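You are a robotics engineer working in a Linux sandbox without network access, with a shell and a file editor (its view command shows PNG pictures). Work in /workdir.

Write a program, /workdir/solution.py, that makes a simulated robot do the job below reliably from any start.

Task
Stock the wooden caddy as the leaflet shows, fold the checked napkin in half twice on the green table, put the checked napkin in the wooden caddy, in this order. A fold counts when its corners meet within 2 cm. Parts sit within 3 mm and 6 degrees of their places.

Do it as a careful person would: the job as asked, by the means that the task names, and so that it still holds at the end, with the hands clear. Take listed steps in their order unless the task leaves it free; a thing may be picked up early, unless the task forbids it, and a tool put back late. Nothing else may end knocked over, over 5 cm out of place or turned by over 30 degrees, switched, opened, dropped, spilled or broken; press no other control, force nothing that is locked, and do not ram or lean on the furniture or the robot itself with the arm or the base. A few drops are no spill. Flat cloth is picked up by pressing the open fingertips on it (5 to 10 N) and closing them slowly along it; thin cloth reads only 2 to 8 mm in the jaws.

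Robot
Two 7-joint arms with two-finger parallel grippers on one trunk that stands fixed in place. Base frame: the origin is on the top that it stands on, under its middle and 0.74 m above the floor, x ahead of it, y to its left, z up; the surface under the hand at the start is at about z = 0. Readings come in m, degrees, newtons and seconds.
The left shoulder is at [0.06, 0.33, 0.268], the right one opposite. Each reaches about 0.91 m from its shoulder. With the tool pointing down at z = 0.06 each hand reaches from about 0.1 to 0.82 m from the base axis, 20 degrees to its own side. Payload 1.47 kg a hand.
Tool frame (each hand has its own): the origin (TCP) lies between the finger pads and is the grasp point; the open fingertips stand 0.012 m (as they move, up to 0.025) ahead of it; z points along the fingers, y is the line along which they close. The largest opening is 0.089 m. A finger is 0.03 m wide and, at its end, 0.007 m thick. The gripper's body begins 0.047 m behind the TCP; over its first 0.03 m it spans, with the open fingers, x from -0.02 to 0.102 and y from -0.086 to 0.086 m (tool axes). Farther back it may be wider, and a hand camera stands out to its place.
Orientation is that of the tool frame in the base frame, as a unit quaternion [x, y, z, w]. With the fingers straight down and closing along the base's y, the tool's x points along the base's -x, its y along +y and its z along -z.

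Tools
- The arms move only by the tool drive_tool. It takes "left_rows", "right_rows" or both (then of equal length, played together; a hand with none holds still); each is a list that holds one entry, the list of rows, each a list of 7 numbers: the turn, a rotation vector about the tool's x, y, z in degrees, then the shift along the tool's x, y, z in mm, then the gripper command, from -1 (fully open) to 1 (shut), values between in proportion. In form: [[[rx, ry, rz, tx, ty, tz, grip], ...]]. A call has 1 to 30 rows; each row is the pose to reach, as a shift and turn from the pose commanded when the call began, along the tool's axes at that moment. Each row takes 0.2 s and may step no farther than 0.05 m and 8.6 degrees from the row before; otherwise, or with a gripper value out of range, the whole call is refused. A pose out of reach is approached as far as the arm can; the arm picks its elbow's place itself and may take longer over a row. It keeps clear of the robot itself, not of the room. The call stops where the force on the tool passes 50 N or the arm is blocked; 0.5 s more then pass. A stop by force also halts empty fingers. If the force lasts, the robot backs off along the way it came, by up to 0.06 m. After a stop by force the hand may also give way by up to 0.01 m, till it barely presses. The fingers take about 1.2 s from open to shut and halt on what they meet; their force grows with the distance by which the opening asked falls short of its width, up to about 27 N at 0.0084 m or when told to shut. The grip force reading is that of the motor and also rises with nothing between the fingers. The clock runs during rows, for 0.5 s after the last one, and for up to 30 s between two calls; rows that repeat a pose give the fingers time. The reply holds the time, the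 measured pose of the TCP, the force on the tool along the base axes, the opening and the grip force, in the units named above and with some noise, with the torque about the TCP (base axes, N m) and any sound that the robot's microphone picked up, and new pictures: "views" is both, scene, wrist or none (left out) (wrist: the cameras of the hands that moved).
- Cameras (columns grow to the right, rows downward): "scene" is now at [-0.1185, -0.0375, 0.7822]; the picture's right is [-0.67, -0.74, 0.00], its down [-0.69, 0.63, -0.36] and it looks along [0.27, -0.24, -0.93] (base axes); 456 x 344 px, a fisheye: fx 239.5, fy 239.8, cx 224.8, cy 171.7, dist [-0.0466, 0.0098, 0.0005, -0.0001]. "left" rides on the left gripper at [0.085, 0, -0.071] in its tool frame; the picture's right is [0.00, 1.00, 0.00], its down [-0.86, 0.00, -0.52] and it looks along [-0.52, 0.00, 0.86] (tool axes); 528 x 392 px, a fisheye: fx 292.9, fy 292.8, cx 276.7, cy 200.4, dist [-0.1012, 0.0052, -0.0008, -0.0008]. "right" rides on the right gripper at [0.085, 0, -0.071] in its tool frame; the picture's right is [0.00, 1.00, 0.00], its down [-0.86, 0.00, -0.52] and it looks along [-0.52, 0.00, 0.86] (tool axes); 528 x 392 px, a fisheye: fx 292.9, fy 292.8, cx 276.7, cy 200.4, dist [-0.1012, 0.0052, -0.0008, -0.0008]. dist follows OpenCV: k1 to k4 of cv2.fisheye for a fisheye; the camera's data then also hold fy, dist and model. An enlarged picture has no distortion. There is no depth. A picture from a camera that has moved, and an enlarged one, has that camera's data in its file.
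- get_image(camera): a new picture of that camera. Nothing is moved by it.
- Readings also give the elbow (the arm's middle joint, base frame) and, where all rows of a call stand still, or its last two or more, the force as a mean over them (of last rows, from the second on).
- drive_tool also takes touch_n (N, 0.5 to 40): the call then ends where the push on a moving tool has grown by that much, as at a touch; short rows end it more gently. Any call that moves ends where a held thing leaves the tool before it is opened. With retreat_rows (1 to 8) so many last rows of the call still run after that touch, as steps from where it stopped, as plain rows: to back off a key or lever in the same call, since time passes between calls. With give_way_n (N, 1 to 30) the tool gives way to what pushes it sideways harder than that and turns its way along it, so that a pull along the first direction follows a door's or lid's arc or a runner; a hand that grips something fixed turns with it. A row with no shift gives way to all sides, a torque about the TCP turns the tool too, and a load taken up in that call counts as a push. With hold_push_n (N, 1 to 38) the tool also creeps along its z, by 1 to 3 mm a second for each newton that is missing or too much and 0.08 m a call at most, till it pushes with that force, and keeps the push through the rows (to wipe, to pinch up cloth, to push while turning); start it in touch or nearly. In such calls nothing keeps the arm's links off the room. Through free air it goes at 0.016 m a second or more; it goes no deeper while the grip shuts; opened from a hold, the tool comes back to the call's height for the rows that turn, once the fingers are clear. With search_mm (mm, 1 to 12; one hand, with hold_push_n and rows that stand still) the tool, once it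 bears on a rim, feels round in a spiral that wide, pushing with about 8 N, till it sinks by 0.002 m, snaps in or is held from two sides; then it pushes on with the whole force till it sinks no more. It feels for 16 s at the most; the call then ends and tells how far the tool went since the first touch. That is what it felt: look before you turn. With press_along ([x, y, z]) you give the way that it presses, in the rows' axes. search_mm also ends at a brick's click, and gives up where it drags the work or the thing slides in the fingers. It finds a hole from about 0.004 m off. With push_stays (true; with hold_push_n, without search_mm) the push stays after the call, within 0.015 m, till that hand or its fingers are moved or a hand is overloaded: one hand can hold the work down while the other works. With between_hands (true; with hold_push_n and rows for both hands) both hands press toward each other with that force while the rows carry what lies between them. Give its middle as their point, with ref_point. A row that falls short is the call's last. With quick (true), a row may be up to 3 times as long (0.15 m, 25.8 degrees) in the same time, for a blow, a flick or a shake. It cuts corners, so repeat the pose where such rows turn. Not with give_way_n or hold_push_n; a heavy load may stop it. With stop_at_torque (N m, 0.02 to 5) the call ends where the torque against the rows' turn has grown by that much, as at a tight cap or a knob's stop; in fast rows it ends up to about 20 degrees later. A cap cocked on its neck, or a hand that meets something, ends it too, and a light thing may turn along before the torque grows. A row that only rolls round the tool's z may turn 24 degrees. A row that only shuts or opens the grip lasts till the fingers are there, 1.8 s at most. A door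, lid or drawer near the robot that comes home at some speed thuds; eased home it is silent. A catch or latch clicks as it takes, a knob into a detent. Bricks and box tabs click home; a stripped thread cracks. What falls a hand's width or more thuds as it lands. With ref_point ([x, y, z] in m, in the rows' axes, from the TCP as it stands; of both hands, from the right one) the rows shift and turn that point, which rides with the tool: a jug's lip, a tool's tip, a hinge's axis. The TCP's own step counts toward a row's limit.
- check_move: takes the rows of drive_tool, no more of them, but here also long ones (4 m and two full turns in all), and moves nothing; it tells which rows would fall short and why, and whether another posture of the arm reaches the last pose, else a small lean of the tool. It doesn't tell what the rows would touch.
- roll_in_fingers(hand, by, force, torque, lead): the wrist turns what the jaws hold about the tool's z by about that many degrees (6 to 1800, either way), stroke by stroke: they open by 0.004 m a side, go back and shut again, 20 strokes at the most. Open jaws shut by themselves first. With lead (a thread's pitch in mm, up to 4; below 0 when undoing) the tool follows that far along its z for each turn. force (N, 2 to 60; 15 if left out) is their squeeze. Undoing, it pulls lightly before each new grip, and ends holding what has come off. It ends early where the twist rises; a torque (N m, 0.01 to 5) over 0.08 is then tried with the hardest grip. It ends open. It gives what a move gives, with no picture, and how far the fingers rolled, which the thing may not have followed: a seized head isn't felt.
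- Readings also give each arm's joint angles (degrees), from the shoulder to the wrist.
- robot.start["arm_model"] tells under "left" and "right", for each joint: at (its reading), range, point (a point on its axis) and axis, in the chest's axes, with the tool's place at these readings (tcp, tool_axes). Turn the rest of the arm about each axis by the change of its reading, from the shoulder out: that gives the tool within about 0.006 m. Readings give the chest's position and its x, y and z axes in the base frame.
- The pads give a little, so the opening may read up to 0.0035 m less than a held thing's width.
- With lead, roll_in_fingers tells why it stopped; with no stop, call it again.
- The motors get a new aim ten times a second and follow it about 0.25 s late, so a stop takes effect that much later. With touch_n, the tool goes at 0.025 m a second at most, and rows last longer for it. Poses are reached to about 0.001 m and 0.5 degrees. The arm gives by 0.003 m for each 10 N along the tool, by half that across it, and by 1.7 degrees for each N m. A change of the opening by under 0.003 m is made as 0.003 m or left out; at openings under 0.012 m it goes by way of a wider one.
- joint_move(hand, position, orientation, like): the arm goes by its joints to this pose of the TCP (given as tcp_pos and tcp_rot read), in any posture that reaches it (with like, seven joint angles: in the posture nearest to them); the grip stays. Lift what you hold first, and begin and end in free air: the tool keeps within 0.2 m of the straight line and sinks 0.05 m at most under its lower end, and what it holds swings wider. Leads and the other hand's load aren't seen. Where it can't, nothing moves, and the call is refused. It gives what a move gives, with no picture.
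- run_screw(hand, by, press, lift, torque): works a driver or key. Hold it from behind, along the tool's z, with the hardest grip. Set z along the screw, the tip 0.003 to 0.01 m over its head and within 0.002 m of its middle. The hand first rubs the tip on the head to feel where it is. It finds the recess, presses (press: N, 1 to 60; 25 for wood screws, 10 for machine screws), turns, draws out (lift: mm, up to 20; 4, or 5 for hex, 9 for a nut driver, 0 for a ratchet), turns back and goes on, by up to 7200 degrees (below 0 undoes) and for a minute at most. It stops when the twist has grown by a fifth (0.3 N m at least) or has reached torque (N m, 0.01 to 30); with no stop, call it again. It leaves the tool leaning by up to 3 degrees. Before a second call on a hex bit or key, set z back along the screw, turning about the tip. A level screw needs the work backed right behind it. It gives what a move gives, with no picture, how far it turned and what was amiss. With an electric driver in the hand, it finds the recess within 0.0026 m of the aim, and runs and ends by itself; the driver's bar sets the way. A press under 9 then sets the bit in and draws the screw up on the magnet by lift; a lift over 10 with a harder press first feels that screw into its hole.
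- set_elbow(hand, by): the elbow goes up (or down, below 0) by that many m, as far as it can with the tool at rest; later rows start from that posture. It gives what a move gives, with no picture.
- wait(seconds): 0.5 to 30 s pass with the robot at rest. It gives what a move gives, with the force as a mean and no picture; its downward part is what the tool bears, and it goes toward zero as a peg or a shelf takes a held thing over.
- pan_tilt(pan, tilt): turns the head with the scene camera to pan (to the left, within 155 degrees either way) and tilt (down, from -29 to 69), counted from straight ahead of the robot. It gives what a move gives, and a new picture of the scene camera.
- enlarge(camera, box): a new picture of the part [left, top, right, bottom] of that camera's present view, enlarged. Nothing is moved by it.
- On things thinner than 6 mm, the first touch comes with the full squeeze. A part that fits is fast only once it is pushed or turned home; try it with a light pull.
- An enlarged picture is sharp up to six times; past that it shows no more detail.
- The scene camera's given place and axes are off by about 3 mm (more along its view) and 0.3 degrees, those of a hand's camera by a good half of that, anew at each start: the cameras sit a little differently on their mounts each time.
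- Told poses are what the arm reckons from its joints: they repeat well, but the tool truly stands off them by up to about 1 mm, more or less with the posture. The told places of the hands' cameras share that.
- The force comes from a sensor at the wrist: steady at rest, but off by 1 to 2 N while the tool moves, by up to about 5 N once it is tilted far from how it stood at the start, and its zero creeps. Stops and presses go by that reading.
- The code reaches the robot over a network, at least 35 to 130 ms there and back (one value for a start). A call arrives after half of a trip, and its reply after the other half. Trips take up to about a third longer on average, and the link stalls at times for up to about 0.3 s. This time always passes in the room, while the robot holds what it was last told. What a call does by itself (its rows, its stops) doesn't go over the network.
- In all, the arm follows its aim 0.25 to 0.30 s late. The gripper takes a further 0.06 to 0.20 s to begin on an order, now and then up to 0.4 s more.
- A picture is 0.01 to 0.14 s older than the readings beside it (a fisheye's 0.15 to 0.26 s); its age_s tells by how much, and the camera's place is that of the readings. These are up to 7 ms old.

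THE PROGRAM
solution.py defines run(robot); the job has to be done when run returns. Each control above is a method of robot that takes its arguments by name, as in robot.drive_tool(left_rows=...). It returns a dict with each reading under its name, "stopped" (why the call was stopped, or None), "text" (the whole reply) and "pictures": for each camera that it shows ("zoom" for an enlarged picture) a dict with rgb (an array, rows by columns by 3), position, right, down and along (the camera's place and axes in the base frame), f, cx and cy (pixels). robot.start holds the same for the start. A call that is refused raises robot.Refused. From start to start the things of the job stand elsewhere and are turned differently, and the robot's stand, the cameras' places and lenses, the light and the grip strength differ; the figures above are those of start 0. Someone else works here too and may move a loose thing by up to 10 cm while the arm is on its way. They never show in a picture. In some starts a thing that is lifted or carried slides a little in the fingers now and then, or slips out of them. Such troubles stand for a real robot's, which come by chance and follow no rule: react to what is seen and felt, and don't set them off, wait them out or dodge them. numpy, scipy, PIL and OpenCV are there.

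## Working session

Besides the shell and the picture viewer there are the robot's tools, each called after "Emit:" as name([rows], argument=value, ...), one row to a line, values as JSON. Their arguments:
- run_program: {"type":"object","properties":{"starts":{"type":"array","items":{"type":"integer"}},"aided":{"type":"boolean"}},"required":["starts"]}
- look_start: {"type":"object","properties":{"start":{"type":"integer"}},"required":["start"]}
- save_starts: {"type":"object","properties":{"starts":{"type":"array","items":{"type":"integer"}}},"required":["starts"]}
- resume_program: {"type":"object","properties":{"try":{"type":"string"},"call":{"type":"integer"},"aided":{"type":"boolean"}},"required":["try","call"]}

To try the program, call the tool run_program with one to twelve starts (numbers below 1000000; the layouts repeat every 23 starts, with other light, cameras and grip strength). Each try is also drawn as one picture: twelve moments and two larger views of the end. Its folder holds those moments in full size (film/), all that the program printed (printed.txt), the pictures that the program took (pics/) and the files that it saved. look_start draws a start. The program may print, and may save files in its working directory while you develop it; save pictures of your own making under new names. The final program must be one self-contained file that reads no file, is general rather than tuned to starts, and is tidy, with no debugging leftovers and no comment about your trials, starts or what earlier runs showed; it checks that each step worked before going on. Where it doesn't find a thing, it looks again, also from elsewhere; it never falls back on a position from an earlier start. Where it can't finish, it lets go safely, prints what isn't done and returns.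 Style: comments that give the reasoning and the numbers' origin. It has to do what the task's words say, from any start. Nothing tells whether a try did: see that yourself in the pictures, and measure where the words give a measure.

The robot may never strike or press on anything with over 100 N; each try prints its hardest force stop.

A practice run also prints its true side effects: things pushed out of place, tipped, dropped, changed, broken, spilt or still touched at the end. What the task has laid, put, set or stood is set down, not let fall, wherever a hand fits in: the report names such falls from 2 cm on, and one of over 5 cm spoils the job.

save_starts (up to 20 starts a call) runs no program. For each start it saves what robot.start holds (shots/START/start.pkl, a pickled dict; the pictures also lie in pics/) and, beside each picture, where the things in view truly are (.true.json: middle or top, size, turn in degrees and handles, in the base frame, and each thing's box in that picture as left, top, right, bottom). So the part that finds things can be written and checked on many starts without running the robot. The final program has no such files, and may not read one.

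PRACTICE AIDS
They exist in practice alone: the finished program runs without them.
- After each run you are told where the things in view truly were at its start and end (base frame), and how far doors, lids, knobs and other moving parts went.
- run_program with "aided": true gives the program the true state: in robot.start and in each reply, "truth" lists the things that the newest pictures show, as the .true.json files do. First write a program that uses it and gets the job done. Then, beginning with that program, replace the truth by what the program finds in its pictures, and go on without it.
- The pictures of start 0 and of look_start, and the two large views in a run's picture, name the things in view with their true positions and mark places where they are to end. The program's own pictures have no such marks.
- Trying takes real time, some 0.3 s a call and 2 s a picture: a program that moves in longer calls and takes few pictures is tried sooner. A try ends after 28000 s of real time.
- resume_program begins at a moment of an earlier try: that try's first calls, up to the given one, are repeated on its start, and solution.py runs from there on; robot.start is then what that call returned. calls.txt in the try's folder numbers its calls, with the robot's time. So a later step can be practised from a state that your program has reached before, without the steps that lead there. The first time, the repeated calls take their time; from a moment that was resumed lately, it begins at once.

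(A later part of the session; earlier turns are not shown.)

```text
truly, at the start (base frame, m): white shaker middle [0.717, -0.297, 0.048], turned 135.0 degrees; black shaker middle [0.674, -0.419, 0.048], turned 135.0 degrees; red sauce bottle middle [0.552, -0.462, 0.055], turned 135.0 degrees; green sauce bottle middle [0.729, -0.364, 0.055], turned 135.0 degrees; orange sauce bottle middle [0.607, -0.407, 0.055], turned 135.0 degrees; ranch bottle middle [0.662, -0.352, 0.055], turned 135.0 degrees; lime juice bottle middle [0.619, -0.474, 0.055], turned 135.0 degrees; checked napkin middle [0.194, 0.027, 0.014], its own corners [[0.247, 0.031, 0.001], [0.231, -0.055, 0.004], [0.12, -0.092, 0.001], [0.168, 0.155, 0.001]], 35% lying open; green table top [0.214, -0.26, 0.0], turned 135.0 degrees; wooden caddy top [0.508, -0.227, 0.006], turned 135.0 degrees; table caddy leaflet middle [0.321, -0.571, 0.133], turned 128.0 degrees; wooden caddy middle [0.486, -0.249, 0.015], turned 135.0 degrees; bottle board middle [0.654, -0.399, 0.004], turned 135.0 degrees
truly, at the end (base frame, m): white shaker middle [0.48, -0.427, 0.048], turned 136.0 degrees; black shaker middle [0.451, -0.4, 0.048], turned 136.0 degrees; red sauce bottle middle [0.422, -0.371, 0.055], turned 136.0 degrees; green sauce bottle middle [0.393, -0.343, 0.055], turned 136.0 degrees; orange sauce bottle middle [0.365, -0.315, 0.055], turned 137.0 degrees; ranch bottle middle [0.337, -0.287, 0.055], turned 136.0 degrees; lime juice bottle middle [0.308, -0.259, 0.055], turned 135.0 degrees; checked napkin middle [0.51, -0.227, 0.01], its own corners [[0.4, -0.221, 0.008], [0.402, -0.215, 0.008], [0.398, -0.219, 0.007], [0.4, -0.222, 0.009]], 24% lying open; green table top [0.214, -0.26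, 0.0], turned 135.0 degrees; wooden caddy top [0.506, -0.229, 0.006], turned 136.0 degrees; wooden caddy middle [0.485, -0.251, 0.015], turned 136.0 degrees; bottle board middle [0.654, -0.399, 0.004], turned 135.0 degrees; table caddy leaflet middle [0.321, -0.571, 0.133], turned 128.0 degrees; soup bowl middle [0.368, 0.679, 0.194], turned -135.0 degrees
Done: the caddy is stocked, and the napkin lies in it, folded twice.
short@70 search cr(0.29 0.77) cr(0.19 0.44) cl(0.22 0.68) cl(0.22 0.69) lw2.0[4:1.3] cr(0.18 0.36) rw2.5[-5:1.3] snag 0.81 D278 f(0:2,2 0.37 5,-4) f(1:0,2 0.28 5,-1) 
 fold1@204 -4,6 -7,4 | P(349,167 0.92) el( 0.13 7,-0) er(0:3,-1 0.12 4,0) lw4.0[6,19,12,-6,-9:0.8] rw4.7[-20,5,8,17,-4:1.8] over 0.00 
 pinched2 1,1,1 -7,1,0 J-156 | 
 hung 0,0,2 -10,-3,0 J-149 | el( 0.26 9,-20) er(2:2,-1 0.31 -7,-12) t(1:0,1 0.39 g2,-6) stray 14.2 
 laid2 1,1,1 -6,-16,1 J-160 | 
 hung 1,1,1 -8,-2,1 J-145 | el( 0.26 7,-19) er(1:4,-1 0.24 2,2) t(1:-1,0 0.38 g3,-3) stray 8.6 
 laid2 1,1,2 -5,-11,-3 J-156 | 
 hung 1,1,2 -7,-1,1 J-143 | el( 0.24 2,-14) er(1:4,1 0.20 -2,3) t(1:0,1 0.39 g6,-4) stray 7.4 
 laid2 1,1,1 -4,-8,-2 J-156 | 
 fold2@251 -5,-9 -1,-7 -2,-8 M10 | W(291,313) tray [0.0, -0.1, 0.0] -0.1 P(170,177 0.90) rw4.5[3:2.5] 
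 pinched@264 -6,-8 -2,-6 -3,-7 M10 | 
 tray@269 0,-6 -4,-6 -3,-6 M7 | W(292,313) tray [1.4, -0.7, 0.0] 0.6 room [-3.2, 7.8, 6.0] [50. 18.] [0.165 0.172] elb-332@134 real 1090

start 108: the program ran to its end; ended at 442 s after 282 calls; force stops 0; side effects: none; picture: runs/099_start108/film.png
truly, at the start (base frame, m): white shaker middle [0.717, -0.297, 0.048], turned 135.0 degrees; black shaker middle [0.674, -0.419, 0.048], turned 135.0 degrees; red sauce bottle middle [0.552, -0.462, 0.055], turned 135.0 degrees; green sauce bottle middle [0.729, -0.364, 0.055], turned 135.0 degrees; orange sauce bottle middle [0.607, -0.407, 0.055], turned 135.0 degrees; ranch bottle middle [0.662, -0.352, 0.055], turned 135.0 degrees; lime juice bottle middle [0.619, -0.474, 0.055], turned 135.0 degrees; checked napkin middle [0.194, 0.027, 0.014], its own corners [[0.247, 0.031, 0.001], [0.231, -0.055, 0.004], [0.12, -0.092, 0.001], [0.168, 0.155, 0.001]], 35% lying open; green table top [0.214, -0.26, 0.0], turned 135.0 degrees; wooden caddy top [0.508, -0.227, 0.006], turned 135.0 degrees; wooden caddy middle [0.486, -0.249, 0.015], turned 135.0 degrees; table caddy leaflet middle [0.292, -0.649, 0.133], turned 134.0 degrees
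truly, at the end (base frame, m): white shaker middle [0.479, -0.426, 0.048], turned 136.0 degrees; black shaker middle [0.452, -0.397, 0.048], turned 135.0 degrees; red sauce bottle middle [0.423, -0.369, 0.055], turned 135.0 degrees; green sauce bottle middle [0.395, -0.341, 0.055], turned 137.0 degrees; orange sauce bottle middle [0.366, -0.312, 0.055], turned 135.0 degrees; ranch bottle middle [0.338, -0.283, 0.055], turned 135.0 degrees; lime juice bottle middle [0.31, -0.257, 0.055], turned 136.0 degrees; checked napkin middle [0.512, -0.231, 0.01], its own corners [[0.403, -0.227, 0.008], [0.404, -0.22, 0.008], [0.398, -0.225, 0.007], [0.401, -0.227, 0.009]], 25% lying open; green table top [0.214, -0.26, 0.0], turned 135.0 degrees; wooden caddy top [0.508, -0.227, 0.006], turned 135.0 degrees; wooden caddy middle [0.486, -0.249, 0.015], turned 135.0 degrees; bottle board middle [0.654, -0.399, 0.004], turned 135.0 degrees; soup bowl middle [0.368, 0.679, 0.194], turned -135.0 degrees
Done: the caddy is stocked, and the napkin lies in it, folded twice.
search short@71 search search cr(0.36 0.75) cr(0.21 0.39) cl(0.25 0.62) cl(0.26 0.66) lw2.5[16,-7:0.8] cr(0.20 0.36) rw2.5[7:1.3] snag 0.85 TOUCH@198 D284 f(0:4,0 0.39 4,-6) f(1:-0,4 0.28 0,2) 
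 fold1@208 -6,1 -7,6 | P(345,166 0.94) el( 0.14 9,-0) er(0:0,-1 0.15 5,2) lw4.5[22,-2,1,-3:1.0] rw4.5[-8,-9,-12,4:2.3] over 0.00 
 pinched2 1,-2,4 -7,3,0 J-157 | 
 hung 0,-1,4 -1,-7,1 J-151 | el( 0.27 2,-20) er(2:-1,-1 0.29 -10,-16) t(1:-3,2 0.39 g6,0) stray 12.3 
 laid2 1,-2,4 -6,-13,0 J-161 | 
 hung -1,-2,3 -1,-5,1 J-146 | el( 0.29 2,-19) er(1:1,-1 0.23 -3,-4) t(1:-2,1 0.38 g6,2) stray 10.1 
 laid2 1,-2,3 -5,-11,-1 J-156 | 
 hung 1,-2,3 -4,-3,2 J-144 | el( 0.30 1,-19) er(1:0,0 0.21 -3,-2) t(1:-4,1 0.37 g7,1) stray 9.2 
 laid2 1,-2,4 -6,-9,-1 J-156 | 
 hung 1,-2,3 -4,-3,2 J-144 | el( 0.29 0,-18) er(1:0,1 0.20 -5,-4) t(1:-3,2 0.37 g8,2) stray 8.4 
 laid2 1,-2,3 -5,-8,-1 J-156 | 
 fold2@262 -6,-8 -4,-10 -4,-7 M11 | W(287,310) tray [0.7, -4.4, 0.0] 0.2 P(169,174 0.91) rw6.0[10:2.5] 
 pinched@275 -6,-8 -3,-7 -4,-6 M10 | 
 tray@280 1,-8 -3,-7 -4,-6 M8 | W(287,310) tray [0.7, -0.1, 0.0] 0.0 room [-8.3, 4.3, 6.0] [44. 24.] [0.165 0.169] elb-327@182 real 1197

start 109: the program ran to its end; ended at 521 s after 334 calls; force stops 0; side effects: none; picture: runs/099_start109/film.png
truly, at the start (base frame, m): white shaker middle [0.717, -0.297, 0.048], turned 135.0 degrees; black shaker middle [0.674, -0.419, 0.048], turned 135.0 degrees; red sauce bottle middle [0.552, -0.462, 0.055], turned 135.0 degrees; green sauce bottle middle [0.729, -0.364, 0.055], turned 135.0 degrees; orange sauce bottle middle [0.607, -0.407, 0.055], turned 135.0 degrees; ranch bottle middle [0.662, -0.352, 0.055], turned 135.0 degrees; lime juice bottle middle [0.619, -0.474, 0.055], turned 135.0 degrees; checked napkin middle [0.194, 0.027, 0.014], its own corners [[0.247, 0.031, 0.001], [0.231, -0.055, 0.004], [0.12, -0.092, 0.001], [0.168, 0.155, 0.001]], 35% lying open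; green table top [0.214, -0.26, 0.0], turned 135.0 degrees; wooden caddy top [0.508, -0.227, 0.006], turned 135.0 degrees; table caddy leaflet middle [0.272, -0.558, 0.133], turned 147.0 degrees; wooden caddy middle [0.486, -0.249, 0.015], turned 135.0 degrees; bottle board middle [0.654, -0.399, 0.004], turned 135.0 degrees
truly, at the end (base frame, m): white shaker middle [0.48, -0.426, 0.048], turned 135.0 degrees; black shaker middle [0.45, -0.397, 0.048], turned 135.0 degrees; red sauce bottle middle [0.422, -0.368, 0.055], turned 135.0 degrees; green sauce bottle middle [0.394, -0.34, 0.055], turned 135.0 degrees; orange sauce bottle middle [0.367, -0.312, 0.055], turned 135.0 degrees; ranch bottle middle [0.338, -0.285, 0.055], turned 135.0 degrees; lime juice bottle middle [0.31, -0.256, 0.055], turned 136.0 degrees; checked napkin middle [0.505, -0.222, 0.01], its own corners [[0.398, -0.218, 0.008], [0.398, -0.214, 0.008], [0.39, -0.217, 0.007], [0.402, -0.215, 0.01]], 25% lying open; green table top [0.214, -0.26, 0.0], turned 135.0 degrees; wooden caddy top [0.508, -0.227, 0.006], turned 135.0 degrees; wooden caddy middle [0.486, -0.249, 0.015], turned 135.0 degrees; bottle board middle [0.654, -0.399, 0.004], turned 135.0 degrees; table caddy leaflet middle [0.272, -0.558, 0.133], turned 147.0 degrees; soup bowl middle [0.368, 0.679, 0.194], turned -135.0 degrees
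Done: the caddy is stocked, and the napkin lies in it, folded twice.
short@70 cr(0.32 0.80) cr(0.18 0.42) cl(0.19 0.57) cl(0.20 0.55) lw2.4[17,-3:0.8] cr(0.20 0.37) rw1.9[23,-13,-12,-1:1.3] snag 0.93 D283 f(0:2,0 0.39 2,-4) f(1:1,0 0.25 3,2) 
 fold1@207 -6,-4 -7,-1 | P(344,167 0.94) el( 0.11 9,-3) er(0:2,-5 0.11 6,-3) lw4.9[10,4,5,5,-9:1.4] rw2.7[-4,-20,18,-19,9:2.3] over 0.00 
 pinched2 0,8,14 -7,0,1 J-156 | 
 again@229 -4,2 -7,0 | el( 0.21 -0,-1) er(0:3,-2 0.11 7,4) lw4.3[13,12,1:1.0] rw11.6[-7,-19,0:2.3] over 0.16 
 pinched2 -11,4,20 -7,0,1 J-154 | 
 again@244 -3,1 -7,0 | el( 0.16 1,2) er(0:3,-2 0.12 4,3) lw4.3[12,9:1.3] rw4.1[-17,7:2.2] over 0.00 
 pinched2 0,11,9 -7,-1,0 J-154 | 
 again@258 -2,6 -7,-1 | el( 0.17 5,2) er(0:5,-0 0.19 6,4) lw4.3[5,27,6:0.9] rw3.2[-19,5,2:2.3] over 0.00 
 pinched2 -0,11,9 -4,-4,0 J-154 | 
 hung -0,11,9 1,-10,5 J-148 | el( 0.25 8,-12) er(1:4,0 0.29 -1,5) t(1:-0,0 0.31 g6,-5) stray 15.1 
 laid2 0,11,9 -8,-18,3 J-161 | 
 hung 1,11,9 4,-8,5 J-146 | el( 0.25 10,-12) er(1:3,0 0.27 -1,4) t(1:-0,0 0.32 g5,-4) stray 13.6 
 laid2 0,11,9 -8,-16,0 J-155 | 
 hung -0,11,9 2,-8,4 J-144 | el( 0.24 8,-9) er(1:3,1 0.26 -3,5) t(1:-0,1 0.33 g7,-6) stray 12.8 
 laid2 0,11,9 -9,-13,-1 J-155 | 
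 hung -0,11,10 1,-7,5 J-145 | el( 0.25 8,-11) er(1:4,1 0.25 -3,3) t(1:1,1 0.32 g7,-4) stray 12.6 
 laid2 0,11,9 -8,-13,-1 J-154 | 
 hung -0,11,9 1,-7,5 J-145 | el( 0.26 11,-12) er(1:4,1 0.25 -2,2) t(1:0,0 0.33 g6,-1) stray 11.6 
 laid2 1,11,9 -8,-13,-1 J-153 | 
 fold2@314 -9,-13 4,-1 3,-4 M18 | W(290,314) tray [0.7, -1.5, 0.0] 0.1 P(171,178 0.92) rw4.9[2:2.5] 
 pinched@327 -8,-13 3,3 2,-2 M19 | 
 tray@332 4,-8 -4,2 -3,-3 M13 | W(290,314) tray [-0.7, -0.1, 0.0] 0.0 room [8.8, -0.0, 6.0] [46. 24.] [0.166 0.17 ] elb-326@179 real 1571

start 110: the program ran to its end; ended at 434 s after 280 calls; force stops 0; side effects: none; picture: runs/099_start110/film.png
truly, at the start (base frame, m): white shaker middle [0.717, -0.297, 0.048], turned 135.0 degrees; black shaker middle [0.674, -0.419, 0.048], turned 135.0 degrees; red sauce bottle middle [0.552, -0.462, 0.055], turned 135.0 degrees; green sauce bottle middle [0.729, -0.364, 0.055], turned 135.0 degrees; orange sauce bottle middle [0.607, -0.407, 0.055], turned 135.0 degrees; ranch bottle middle [0.662, -0.352, 0.055], turned 135.0 degrees; lime juice bottle middle [0.619, -0.474, 0.055], turned 135.0 degrees; checked napkin middle [0.194, 0.027, 0.014], its own corners [[0.247, 0.031, 0.001], [0.231, -0.055, 0.004], [0.12, -0.092, 0.001], [0.168, 0.155, 0.001]], 35% lying open; green table top [0.214, -0.26, 0.0], turned 135.0 degrees; wooden caddy top [0.508, -0.227, 0.006], turned 135.0 degrees; table caddy leaflet middle [0.284, -0.571, 0.133], turned 121.0 degrees; wooden caddy middle [0.486, -0.249, 0.015], turned 135.0 degrees; bottle board middle [0.654, -0.399, 0.004], turned 135.0 degrees
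truly, at the end (base frame, m): white shaker middle [0.476, -0.425, 0.048], turned 135.0 degrees; black shaker middle [0.447, -0.397, 0.048], turned 135.0 degrees; red sauce bottle middle [0.42, -0.369, 0.055], turned 136.0 degrees; green sauce bottle middle [0.391, -0.34, 0.055], turned 135.0 degrees; orange sauce bottle middle [0.363, -0.311, 0.055], turned 135.0 degrees; ranch bottle middle [0.336, -0.283, 0.055], turned 136.0 degrees; lime juice bottle middle [0.307, -0.254, 0.055], turned 135.0 degrees; checked napkin middle [0.504, -0.21, 0.01], its own corners [[0.397, -0.187, 0.008], [0.399, -0.18, 0.007], [0.394, -0.185, 0.007], [0.396, -0.187, 0.009]], 25% lying open; green table top [0.214, -0.26, 0.0], turned 135.0 degrees; wooden caddy top [0.506, -0.228, 0.006], turned 135.0 degrees; wooden caddy middle [0.484, -0.249, 0.015], turned 135.0 degrees; bottle board middle [0.654, -0.399, 0.004], turned 135.0 degrees; table caddy leaflet middle [0.284, -0.571, 0.133], turned 121.0 degrees; soup bowl middle [0.368, 0.679, 0.194], turned -135.0 degrees
Done: the caddy is stocked, and the napkin lies in it, folded twice.
search short@71 search cr(0.32 0.74) cr(0.24 0.44) cl(0.25 0.63) cl(0.25 0.65) lw2.4[-2:1.3] cr(0.21 0.35) rw1.9[-4:1.3] snag 0.81 D284 f(0:1,2 0.66 1,-2) f(1:-2,2 0.27 0,5) f(0:1,2 0.43 -1,-3) f(1:-1,2 0.26 -2,6) 
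 fold1@212 -6,4 -8,7 | P(351,168 0.93) el( 0.18 14,-0) er(0:0,-1 0.12 8,-1) lw4.1[9,23,10,-11,-15,-1:1.5] rw4.3[-12,-6,7,5,5,4:2.1] over 0.00 
 pinched2 0,-1,4 -7,4,0 J-158 | 
 hung 0,-1,3 -8,-6,0 J-150 | el( 0.45 1,-20) er(2:-1,-1 0.30 -9,-13) t(1:-2,1 0.40 g4,-3) stray 11.0 
 laid2 1,-1,4 -6,-14,-2 J-161 | 
 hung 0,-1,4 -6,-4,-1 J-146 | el( 0.41 3,-20) er(1:3,1 0.20 -0,-1) t(1:-2,1 0.38 g5,0) stray 7.2 
 laid2 0,-1,4 -3,-8,-2 J-156 | 
 hung 1,-1,4 -7,-3,-1 J-144 | el( 0.43 1,-20) er(1:3,1 0.19 -1,-4) t(1:-3,1 0.39 g7,3) stray 6.9 
 laid2 1,-1,4 -4,-8,-2 J-156 | 
 fold2@260 -4,-8 -3,-6 -3,-6 M9 | W(290,313) tray [0.7, -1.5, 0.0] 0.4 P(171,175 0.91) rw10.1[7:2.5] 
 pinched@273 -4,-8 -3,-6 -3,-6 M9 | 
 tray@278 0,-7 -3,-7 -4,-6 M8 | W(290,313) tray [0.7, -0.1, 0.0] -0.0 room [11.5, 16.5, 6.0] [29. -1.] [0.166 0.174] elb-329@134 real 1129

start 111: the program ran to its end; ended at 434 s after 279 calls; force stops 0; side effects: none; picture: runs/099_start111/film.png
truly, at the start (base frame, m): white shaker middle [0.717, -0.297, 0.048], turned 135.0 degrees; black shaker middle [0.674, -0.419, 0.048], turned 135.0 degrees; red sauce bottle middle [0.552, -0.462, 0.055], turned 135.0 degrees; green sauce bottle middle [0.729, -0.364, 0.055], turned 135.0 degrees; orange sauce bottle middle [0.607, -0.407, 0.055], turned 135.0 degrees; ranch bottle middle [0.662, -0.352, 0.055], turned 135.0 degrees; lime juice bottle middle [0.619, -0.474, 0.055], turned 135.0 degrees; checked napkin middle [0.194, 0.027, 0.014], its own corners [[0.247, 0.031, 0.001], [0.231, -0.055, 0.004], [0.12, -0.092, 0.001], [0.168, 0.155, 0.001]], 35% lying open; green table top [0.214, -0.26, 0.0], turned 135.0 degrees; wooden caddy top [0.508, -0.227, 0.006], turned 135.0 degrees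; table caddy leaflet middle [0.3, -0.642, 0.133], turned 149.0 degrees; wooden caddy middle [0.486, -0.249, 0.015], turned 135.0 degrees; bottle board middle [0.654, -0.399, 0.004], turned 135.0 degrees
truly, at the end (base frame, m): white shaker middle [0.476, -0.426, 0.048], turned 136.0 degrees; black shaker middle [0.448, -0.397, 0.048], turned 135.0 degrees; red sauce bottle middle [0.42, -0.369, 0.055], turned 137.0 degrees; green sauce bottle middle [0.392, -0.341, 0.055], turned 147.0 degrees; orange sauce bottle middle [0.364, -0.312, 0.055], turned 128.0 degrees; ranch bottle middle [0.335, -0.283, 0.055], turned 135.0 degrees; lime juice bottle middle [0.307, -0.255, 0.055], turned 135.0 degrees; checked napkin middle [0.502, -0.219, 0.011], its own corners [[0.392, -0.215, 0.008], [0.394, -0.209, 0.008], [0.39, -0.214, 0.007], [0.391, -0.217, 0.008]], 24% lying open; green table top [0.214, -0.26, 0.0], turned 135.0 degrees; wooden caddy top [0.506, -0.228, 0.006], turned 135.0 degrees; wooden caddy middle [0.484, -0.249, 0.015], turned 135.0 degrees; bottle board middle [0.654, -0.399, 0.004], turned 135.0 degrees
Done: the caddy is stocked, and the napkin lies in it, folded twice.
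short@78 search search cr(0.33 0.72) cr(0.21 0.37) cl(0.24 0.66) cl(0.23 0.67) lw1.9[20,4:0.7] cr(0.22 0.38) rw2.2[0:1.3] snag 0.72 D284 f(0:4,2 0.41 6,-8) f(1:-2,3 0.27 2,-3) 
 fold1@215 -5,4 -6,5 | P(347,167 0.94) el( 0.14 12,-5) er(0:1,1 0.14 7,-2) lw4.1[6,5:1.7] rw4.1[-15,-1:2.1] over 0.00 
 pinched2 1,-2,4 -8,2,0 J-156 | 
 hung 0,-1,4 -3,-6,0 J-149 | el( 0.32 -2,-21) er(1:1,0 0.22 -4,-7) t(1:-3,2 0.36 g8,5) stray 8.2 
 laid2 0,-1,4 -4,-10,-1 J-160 | 
 hung 1,-2,4 -1,-4,1 J-145 | el( 0.31 -1,-17) er(1:2,1 0.18 -2,-3) t(1:-2,2 0.35 g6,3) stray 7.0 
 laid2 0,-1,4 -3,-8,-1 J-156 | 
 hung 0,-1,5 -3,-3,0 J-143 | el( 0.31 -4,-15) er(1:2,2 0.18 -4,-2) t(1:-2,3 0.36 g8,1) stray 7.4 
 laid2 1,-2,5 -4,-8,-1 J-156 | 
 fold2@259 -4,-8 -7,-11 -4,-7 M13 | W(288,313) tray [1.4, -1.5, 0.0] 0.5 P(172,175 0.90) rw4.8[7:2.5] 
 pinched@272 -4,-7 -6,-9 -4,-6 M11 | 
 tray@277 -1,-6 -4,-8 -3,-6 M9 | W(288,313) tray [0.0, -0.1, 0.0] 0.0 room [6.4, 4.8, 6.0] [46. 21.] [0.165 0.172] elb-334@189 real 1139

start 112: the program ran to its end; ended at 479 s after 307 calls; force stops 0; side effects: none; picture: runs/099_start112/film.png
truly, at the start (base frame, m): white shaker middle [0.717, -0.297, 0.048], turned 135.0 degrees; black shaker middle [0.674, -0.419, 0.048], turned 135.0 degrees; red sauce bottle middle [0.552, -0.462, 0.055], turned 135.0 degrees; green sauce bottle middle [0.729, -0.364, 0.055], turned 135.0 degrees; orange sauce bottle middle [0.607, -0.407, 0.055], turned 135.0 degrees; ranch bottle middle [0.662, -0.352, 0.055], turned 135.0 degrees; lime juice bottle middle [0.619, -0.474, 0.055], turned 135.0 degrees; checked napkin middle [0.194, 0.027, 0.014], its own corners [[0.247, 0.031, 0.001], [0.231, -0.056, 0.004], [0.12, -0.092, 0.001], [0.168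, 0.155, 0.001]], 35% lying open; green table top [0.214, -0.26, 0.0], turned 135.0 degrees; wooden caddy top [0.508, -0.227, 0.006], turned 135.0 degrees; table caddy leaflet middle [0.298, -0.626, 0.133], turned 128.0 degrees; wooden caddy middle [0.486, -0.249, 0.015], turned 135.0 degrees; bottle board middle [0.654, -0.4, 0.004], turned 135.0 degrees
truly, at the end (base frame, m): white shaker middle [0.479, -0.426, 0.048], turned 140.0 degrees; black shaker middle [0.45, -0.397, 0.048], turned 136.0 degrees; red sauce bottle middle [0.422, -0.369, 0.055], turned 139.0 degrees; green sauce bottle middle [0.395, -0.342, 0.055], turned 135.0 degrees; orange sauce bottle middle [0.366, -0.313, 0.055], turned 135.0 degrees; ranch bottle middle [0.337, -0.284, 0.055], turned 135.0 degrees; lime juice bottle middle [0.309, -0.256, 0.055], turned 135.0 degrees; checked napkin middle [0.505, -0.218, 0.01], its own corners [[0.397, -0.215, 0.008], [0.397, -0.209, 0.008], [0.392, -0.215, 0.007], [0.399, -0.214, 0.009]], 24% lying open; green table top [0.214, -0.26, 0.0], turned 135.0 degrees; wooden caddy top [0.508, -0.227, 0.006], turned 135.0 degrees; wooden caddy middle [0.486, -0.249, 0.015], turned 135.0 degrees; bottle board middle [0.654, -0.4, 0.004], turned 135.0 degrees; soup bowl middle [0.368, 0.679, 0.194], turned -135.0 degrees
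Done: the caddy is stocked, and the napkin lies in it, folded twice.
short@70 cr(0.32 0.78) cr(0.20 0.41) cl(0.21 0.63) cl(0.22 0.65) lw2.3[12,9:0.9] cr(0.21 0.39) rw2.3[1:1.3] snag 0.75 D285 f(0:0,5 0.33 8,1) f(1:-1,1 0.29 6,-4) 
 fold1@205 -8,6 -7,8 | P(350,169 0.93) el( 0.13 8,1) er(0:2,-2 0.07 8,0) lw4.3[12,10,4,8:1.0] rw2.3[-11,-4,15,-6:1.6] over 0.00 
 pinched2 -1,-1,29 -8,9,1 J-155 | 
 again@226 -4,-2 -8,9 | el( 0.15 -0,0) er(0:2,-4 0.13 6,3) lw4.3[7:1.7] rw12.5[8:1.7] over 0.00 
 pinched2 -4,1,13 -8,7,0 J-154 | 
 again@239 -4,-2 -8,7 | el( 0.18 -2,3) er(0:2,-4 0.13 3,4) lw5.2[35,8:0.7] rw3.2[-8,-1:1.7] over 0.00 
 pinched2 0,7,4 -8,3,0 J-154 | 
 hung 0,7,4 -11,0,2 J-148 | el( 0.17 5,-10) er(1:2,-0 0.22 -4,13) t(1:-1,-1 0.39 g8,-12) stray 15.7 
 laid2 -0,7,5 -13,-21,3 J-160 | 
 hung -1,8,4 -16,1,2 J-146 | el( 0.23 4,-13) er(1:3,-1 0.26 -7,5) t(1:-1,-1 0.40 g11,-5) stray 11.0 
 laid2 -1,8,5 -8,-13,-1 J-154 | 
 hung 0,7,4 -11,1,1 J-144 | el( 0.17 10,-12) er(1:2,-0 0.24 -3,6) t(1:-1,-1 0.39 g7,-6) stray 10.1 
 laid2 0,7,4 -8,-11,-2 J-155 | 
 hung 1,8,5 -10,1,2 J-144 | el( 0.22 5,-8) er(1:2,-0 0.23 -5,9) t(1:-2,-1 0.39 g8,-8) stray 9.8 
 laid2 0,7,4 -8,-11,-2 J-155 | 
 fold2@286 -8,-11 -6,-3 -3,-4 M13 | W(290,313) tray [0.7, -1.5, 0.0] 0.1 P(171,178 0.89) rw6.1[18,5:2.0] 
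 pinched@300 -8,-11 -6,-1 -3,-4 M13 | 
 tray@305 -1,-8 -5,-2 -4,-4 M8 | W(290,313) tray [-0.7, -0.1, 0.0] 0.0 room [6.0, 8.2, 6.0] [44. 21.] [0.165 0.169] elb-329@179 real 1338

start 113: the program ran to its end; ended at 437 s after 279 calls; force stops 0; side effects: none; picture: runs/099_start113/film.png
truly, at the start (base frame, m): white shaker middle [0.717, -0.297, 0.048], turned 135.0 degrees; black shaker middle [0.674, -0.419, 0.048], turned 135.0 degrees; red sauce bottle middle [0.552, -0.462, 0.055], turned 135.0 degrees; green sauce bottle middle [0.729, -0.364, 0.055], turned 135.0 degrees; orange sauce bottle middle [0.607, -0.407, 0.055], turned 135.0 degrees; ranch bottle middle [0.662, -0.352, 0.055], turned 135.0 degrees; lime juice bottle middle [0.619, -0.474, 0.055], turned 135.0 degrees; checked napkin middle [0.194, 0.027, 0.014], its own corners [[0.247, 0.031, 0.001], [0.231, -0.055, 0.004], [0.12, -0.092, 0.001], [0.168, 0.155, 0.001]], 35% lying open; green table top [0.214, -0.26, 0.0], turned 135.0 degrees; wooden caddy top [0.508, -0.227, 0.006], turned 135.0 degrees; table caddy leaflet middle [0.334, -0.637, 0.133], turned 153.0 degrees; wooden caddy middle [0.486, -0.249, 0.015], turned 135.0 degrees
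truly, at the end (base frame, m): white shaker middle [0.474, -0.426, 0.048], turned 136.0 degrees; black shaker middle [0.446, -0.398, 0.048], turned 135.0 degrees; red sauce bottle middle [0.418, -0.371, 0.055], turned 136.0 degrees; green sauce bottle middle [0.391, -0.341, 0.055], turned 135.0 degrees; orange sauce bottle middle [0.363, -0.312, 0.055], turned 135.0 degrees; ranch bottle middle [0.335, -0.283, 0.055], turned 135.0 degrees; lime juice bottle middle [0.306, -0.255, 0.055], turned 140.0 degrees; checked napkin middle [0.5, -0.219, 0.01], its own corners [[0.39, -0.218, 0.008], [0.392, -0.213, 0.008], [0.388, -0.218, 0.007], [0.388, -0.22, 0.009]], 24% lying open; green table top [0.214, -0.26, 0.0], turned 135.0 degrees; wooden caddy top [0.505, -0.229, 0.006], turned 135.0 degrees; wooden caddy middle [0.483, -0.251, 0.015], turned 135.0 degrees; bottle board middle [0.654, -0.399, 0.004], turned 135.0 degrees; soup bowl middle [0.368, 0.679, 0.194], turned -135.0 degrees; table caddy leaflet middle [0.334, -0.637, 0.133], turned 153.0 degrees
Done: the caddy is stocked, and the napkin lies in it, folded twice.
search short@71 cr(0.31 0.79) cr(0.19 0.40) cl(0.22 0.65) cl(0.21 0.64) lw2.3[16,-13,6:1.2] cr(0.19 0.37) rw2.3[12,-6:0.9] snag 0.80 D280 f(0:1,3 0.40 5,-4) f(1:1,3 0.27 7,-2) 
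 fold1@207 -6,4 -8,5 | P(349,167 0.92) el( 0.13 8,-2) er(0:2,-1 0.10 6,-1) lw3.9[25,4:1.0] rw4.3[-5,-3:1.7] over 0.00 
 pinched2 1,-2,4 -6,2,0 J-156 | 
 hung 1,-2,3 -13,-4,0 J-149 | el( 0.24 -2,-12) er(2:2,-0 0.31 -6,-5) t(1:0,2 0.36 g3,-11) stray 12.6 
 laid2 1,-2,4 -5,-13,0 J-160 | 
 hung 0,-3,4 -13,1,-1 J-145 | el( 0.26 -1,-15) er(1:4,-0 0.23 1,3) t(1:-0,2 0.37 g4,-5) stray 10.9 
 laid2 -0,-3,3 -5,-11,-1 J-155 | 
 hung 0,-3,4 -13,1,0 J-143 | el( 0.26 -2,-17) er(1:4,1 0.22 -1,0) t(1:0,2 0.37 g5,-2) stray 9.9 
 laid2 1,-2,4 -5,-9,-1 J-155 | 
 hung 1,-2,4 -13,1,-1 J-143 | el( 0.26 -2,-12) er(1:3,0 0.22 1,5) t(1:-1,2 0.37 g3,-7) stray 9.9 
 laid2 0,-3,3 -6,-10,-1 J-155 | 
 fold2@259 -6,-10 -1,-11 -2,-6 M11 | W(290,314) tray [2.6, -0.6, 0.0] 0.4 P(169,176 0.91) rw4.7[-0:2.5] 
 pinched@272 -6,-9 -1,-7 -1,-6 M11 | 
 tray@277 -1,-6 -2,-8 -2,-5 M8 | W(290,313) tray [-0.2, -0.6, 0.0] 0.0 room [6.9, 6.0, 6.0] [46. 22.] [0.165 0.171] elb-327@134 real 1167

start 114: the program ran to its end; ended at 422 s after 265 calls; force stops 1, the hardest at 50 N; side effects: none; picture: runs/099_start114/film.png
truly, at the start (base frame, m): white shaker middle [0.717, -0.297, 0.048], turned 135.0 degrees; black shaker middle [0.674, -0.419, 0.048], turned 135.0 degrees; red sauce bottle middle [0.552, -0.462, 0.055], turned 135.0 degrees; green sauce bottle middle [0.729, -0.364, 0.055], turned 135.0 degrees; orange sauce bottle middle [0.607, -0.407, 0.055], turned 135.0 degrees; ranch bottle middle [0.662, -0.352, 0.055], turned 135.0 degrees; lime juice bottle middle [0.619, -0.474, 0.055], turned 135.0 degrees; checked napkin middle [0.194, 0.027, 0.014], its own corners [[0.247, 0.031, 0.001], [0.231, -0.055, 0.004], [0.12, -0.092, 0.001], [0.168, 0.155, 0.001]],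 35% lying open; green table top [0.214, -0.26, 0.0], turned 135.0 degrees; wooden caddy top [0.508, -0.227, 0.006], turned 135.0 degrees; table caddy leaflet middle [0.241, -0.581, 0.133], turned 146.0 degrees; wooden caddy middle [0.486, -0.249, 0.015], turned 135.0 degrees; bottle board middle [0.654, -0.399, 0.004], turned 135.0 degrees
truly, at the end (base frame, m): white shaker middle [0.478, -0.425, 0.048], turned 134.0 degrees; black shaker middle [0.449, -0.397, 0.048], turned 136.0 degrees; red sauce bottle middle [0.421, -0.368, 0.055], turned 136.0 degrees; green sauce bottle middle [0.392, -0.34, 0.055], turned 135.0 degrees; orange sauce bottle middle [0.365, -0.313, 0.055], turned 138.0 degrees; ranch bottle middle [0.336, -0.284, 0.055], turned 135.0 degrees; lime juice bottle middle [0.309, -0.255, 0.055], turned 141.0 degrees; checked napkin middle [0.513, -0.23, 0.01], its own corners [[0.406, -0.218, 0.008], [0.404, -0.214, 0.008], [0.4, -0.217, 0.007], [0.405, -0.22, 0.009]], 25% lying open; green table top [0.214, -0.26, 0.0], turned 135.0 degrees; wooden caddy top [0.507, -0.227, 0.006], turned 135.0 degrees; wooden caddy middle [0.485, -0.249, 0.015], turned 135.0 degrees; bottle board middle [0.654, -0.399, 0.004], turned 135.0 degrees; table caddy leaflet middle [0.241, -0.581, 0.133], turned 146.0 degrees
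Done: the caddy is stocked, and the napkin lies in it, folded twice.
short@70 search cr(0.28 0.66) cr(0.70 1.02) cl(0.19 0.82) cl(0.20 0.83) STOP stopped in row 5 (left hand): the force on the tool passed its limit a lw2.0[9:1.3] cr(0.28 0.43) rw2.4[-9:1.3] snag 1.00 D285 f(0:3,3 0.38 2,-9) f(1:-0,4 0.29 -1,-2) 
 fold1@201 -7,-0 -6,4 | P(346,167 0.94) el( 0.12 9,-2) er(0:3,1 0.10 8,-1) lw4.1[29,-2:0.8] rw4.3[-28,7:2.6] over 0.00 
 pinched2 1,-2,5 -7,4,1 J-157 | 
 hung 1,-2,4 -9,-2,0 J-148 | el( 0.25 -1,-13) er(1:3,-0 0.23 -0,3) t(1:-1,2 0.35 g4,-5) stray 9.6 
 laid2 0,-3,4 -4,-11,-1 J-161 | 
 hung 1,-3,5 -5,-1,0 J-145 | el( 0.25 -1,-12) er(1:2,1 0.17 -1,4) t(1:-2,2 0.35 g5,-5) stray 7.9 
 laid2 0,-3,4 -4,-8,-1 J-156 | 
 hung 1,-4,5 -6,0,1 J-143 | el( 0.25 -1,-11) er(1:2,0 0.17 -1,4) t(1:-1,2 0.35 g4,-5) stray 8.2 
 laid2 1,-3,4 -4,-8,-1 J-156 | 
 fold2@245 -4,-7 -5,-6 -3,-1 M9 | W(288,313) tray [0.0, -1.5, 0.0] 0.2 P(170,173 0.91) rw5.2[6:2.5] 
 pinched@258 -4,-7 -4,-5 -2,-1 M8 | 
 tray@263 1,-5 -5,-4 -4,-1 M6 | W(290,313) tray [0.7, -0.1, 0.0] 0.0 room [-8.8, 5.1, 6.0] [40. 19.] [0.166 0.17 ] elb-329@134 real 1062

start 115: the program ran to its end; ended at 392 s after 269 calls; force stops 0; side effects: none; picture: runs/099_start115/film.png
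truly, at the start (base frame, m): white shaker middle [0.717, -0.297, 0.048], turned 135.0 degrees; black shaker middle [0.674, -0.419, 0.048], turned 135.0 degrees; red sauce bottle middle [0.552, -0.462, 0.055], turned 135.0 degrees; green sauce bottle middle [0.729, -0.364, 0.055], turned 135.0 degrees; orange sauce bottle middle [0.607, -0.407, 0.055], turned 135.0 degrees; ranch bottle middle [0.662, -0.352, 0.055], turned 135.0 degrees; lime juice bottle middle [0.619, -0.474, 0.055], turned 135.0 degrees; checked napkin middle [0.194, 0.027, 0.014], its own corners [[0.247, 0.031, 0.001], [0.231, -0.056, 0.004], [0.12, -0.092, 0.001], [0.168, 0.155, 0.001]], 35% lying open; green table top [0.214, -0.26, 0.0], turned 135.0 degrees; wooden caddy top [0.508, -0.227, 0.006], turned 135.0 degrees; table caddy leaflet middle [0.249, -0.608, 0.133], turned 127.0 degrees; wooden caddy middle [0.486, -0.249, 0.015], turned 135.0 degrees; bottle board middle [0.654, -0.4, 0.004], turned 135.0 degrees
truly, at the end (base frame, m): white shaker middle [0.479, -0.425, 0.048], turned 135.0 degrees; black shaker middle [0.45, -0.397, 0.048], turned 135.0 degrees; red sauce bottle middle [0.422, -0.368, 0.055], turned 143.0 degrees; green sauce bottle middle [0.394, -0.342, 0.055], turned 142.0 degrees; orange sauce bottle middle [0.365, -0.312, 0.055], turned 135.0 degrees; ranch bottle middle [0.338, -0.284, 0.055], turned 141.0 degrees; lime juice bottle middle [0.309, -0.255, 0.055], turned 134.0 degrees; checked napkin middle [0.503, -0.221, 0.01], its own corners [[0.394, -0.218, 0.008], [0.393, -0.215, 0.007], [0.39, -0.219, 0.007], [0.394, -0.218, 0.009]], 25% lying open; green table top [0.214, -0.26, 0.0], turned 135.0 degrees; wooden caddy top [0.508, -0.227,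 0.006], turned 135.0 degrees; wooden caddy middle [0.486, -0.249, 0.015], turned 135.0 degrees; bottle board middle [0.654, -0.4, 0.004], turned 135.0 degrees; soup bowl middle [0.368, 0.679, 0.194], turned -135.0 degrees
Done: the caddy is stocked, and the napkin lies in it, folded twice.
short@70 search cr(0.32 0.74) cr(0.20 0.40) cl(0.22 0.67) cl(0.23 0.70) lw2.2[13,2:0.9] cr(0.22 0.36) rw2.2[-1:1.3] snag 0.75 D286 f(0:1,6 0.36 5,0) f(1:-1,1 0.27 4,-3) 
 fold1@205 -4,1 -6,1 | P(346,168 0.93) el( 0.14 9,1) er(0:2,-2 0.09 5,-2) lw4.1[28,6:0.8] rw4.1[-17,-3:2.2] over 0.00 
 pinched2 0,-1,4 -6,1,0 J-155 | 
 hung 1,-2,4 -10,-3,-1 J-148 | el( 0.28 -2,-15) er(1:2,-2 0.21 -2,2) t(1:-3,0 0.36 g7,-3) stray 8.6 
 laid2 -1,-2,4 -5,-9,-2 J-160 | 
 hung 0,-3,3 -8,0,0 J-145 | el( 0.22 5,-17) er(1:2,-0 0.18 0,-0) t(1:-2,0 0.38 g4,-0) stray 7.1 
 laid2 0,-3,3 -4,-6,-1 J-155 | 
 hung 1,-2,3 -7,1,0 J-143 | el( 0.22 2,-15) er(1:1,0 0.18 -2,3) t(1:-3,0 0.38 g6,-3) stray 7.6 
 laid2 1,-2,3 -4,-7,-1 J-155 | 
 fold2@249 -4,-7 -1,-6 1,-4 M8 | W(288,311) tray [1.4, -1.5, 0.0] 0.3 P(171,175 0.93) rw4.8[-0:2.5] 
 pinched@262 -5,-6 -1,-2 -1,-2 M8 | 
 tray@267 -1,-5 -3,-1 -3,-1 M5 | W(288,311) tray [0.0, -0.1, 0.0] 0.0 room [4.5, 5.3, 6.0] [47. 23.] [0.164 0.17 ] elb-327@180 real 1050
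```

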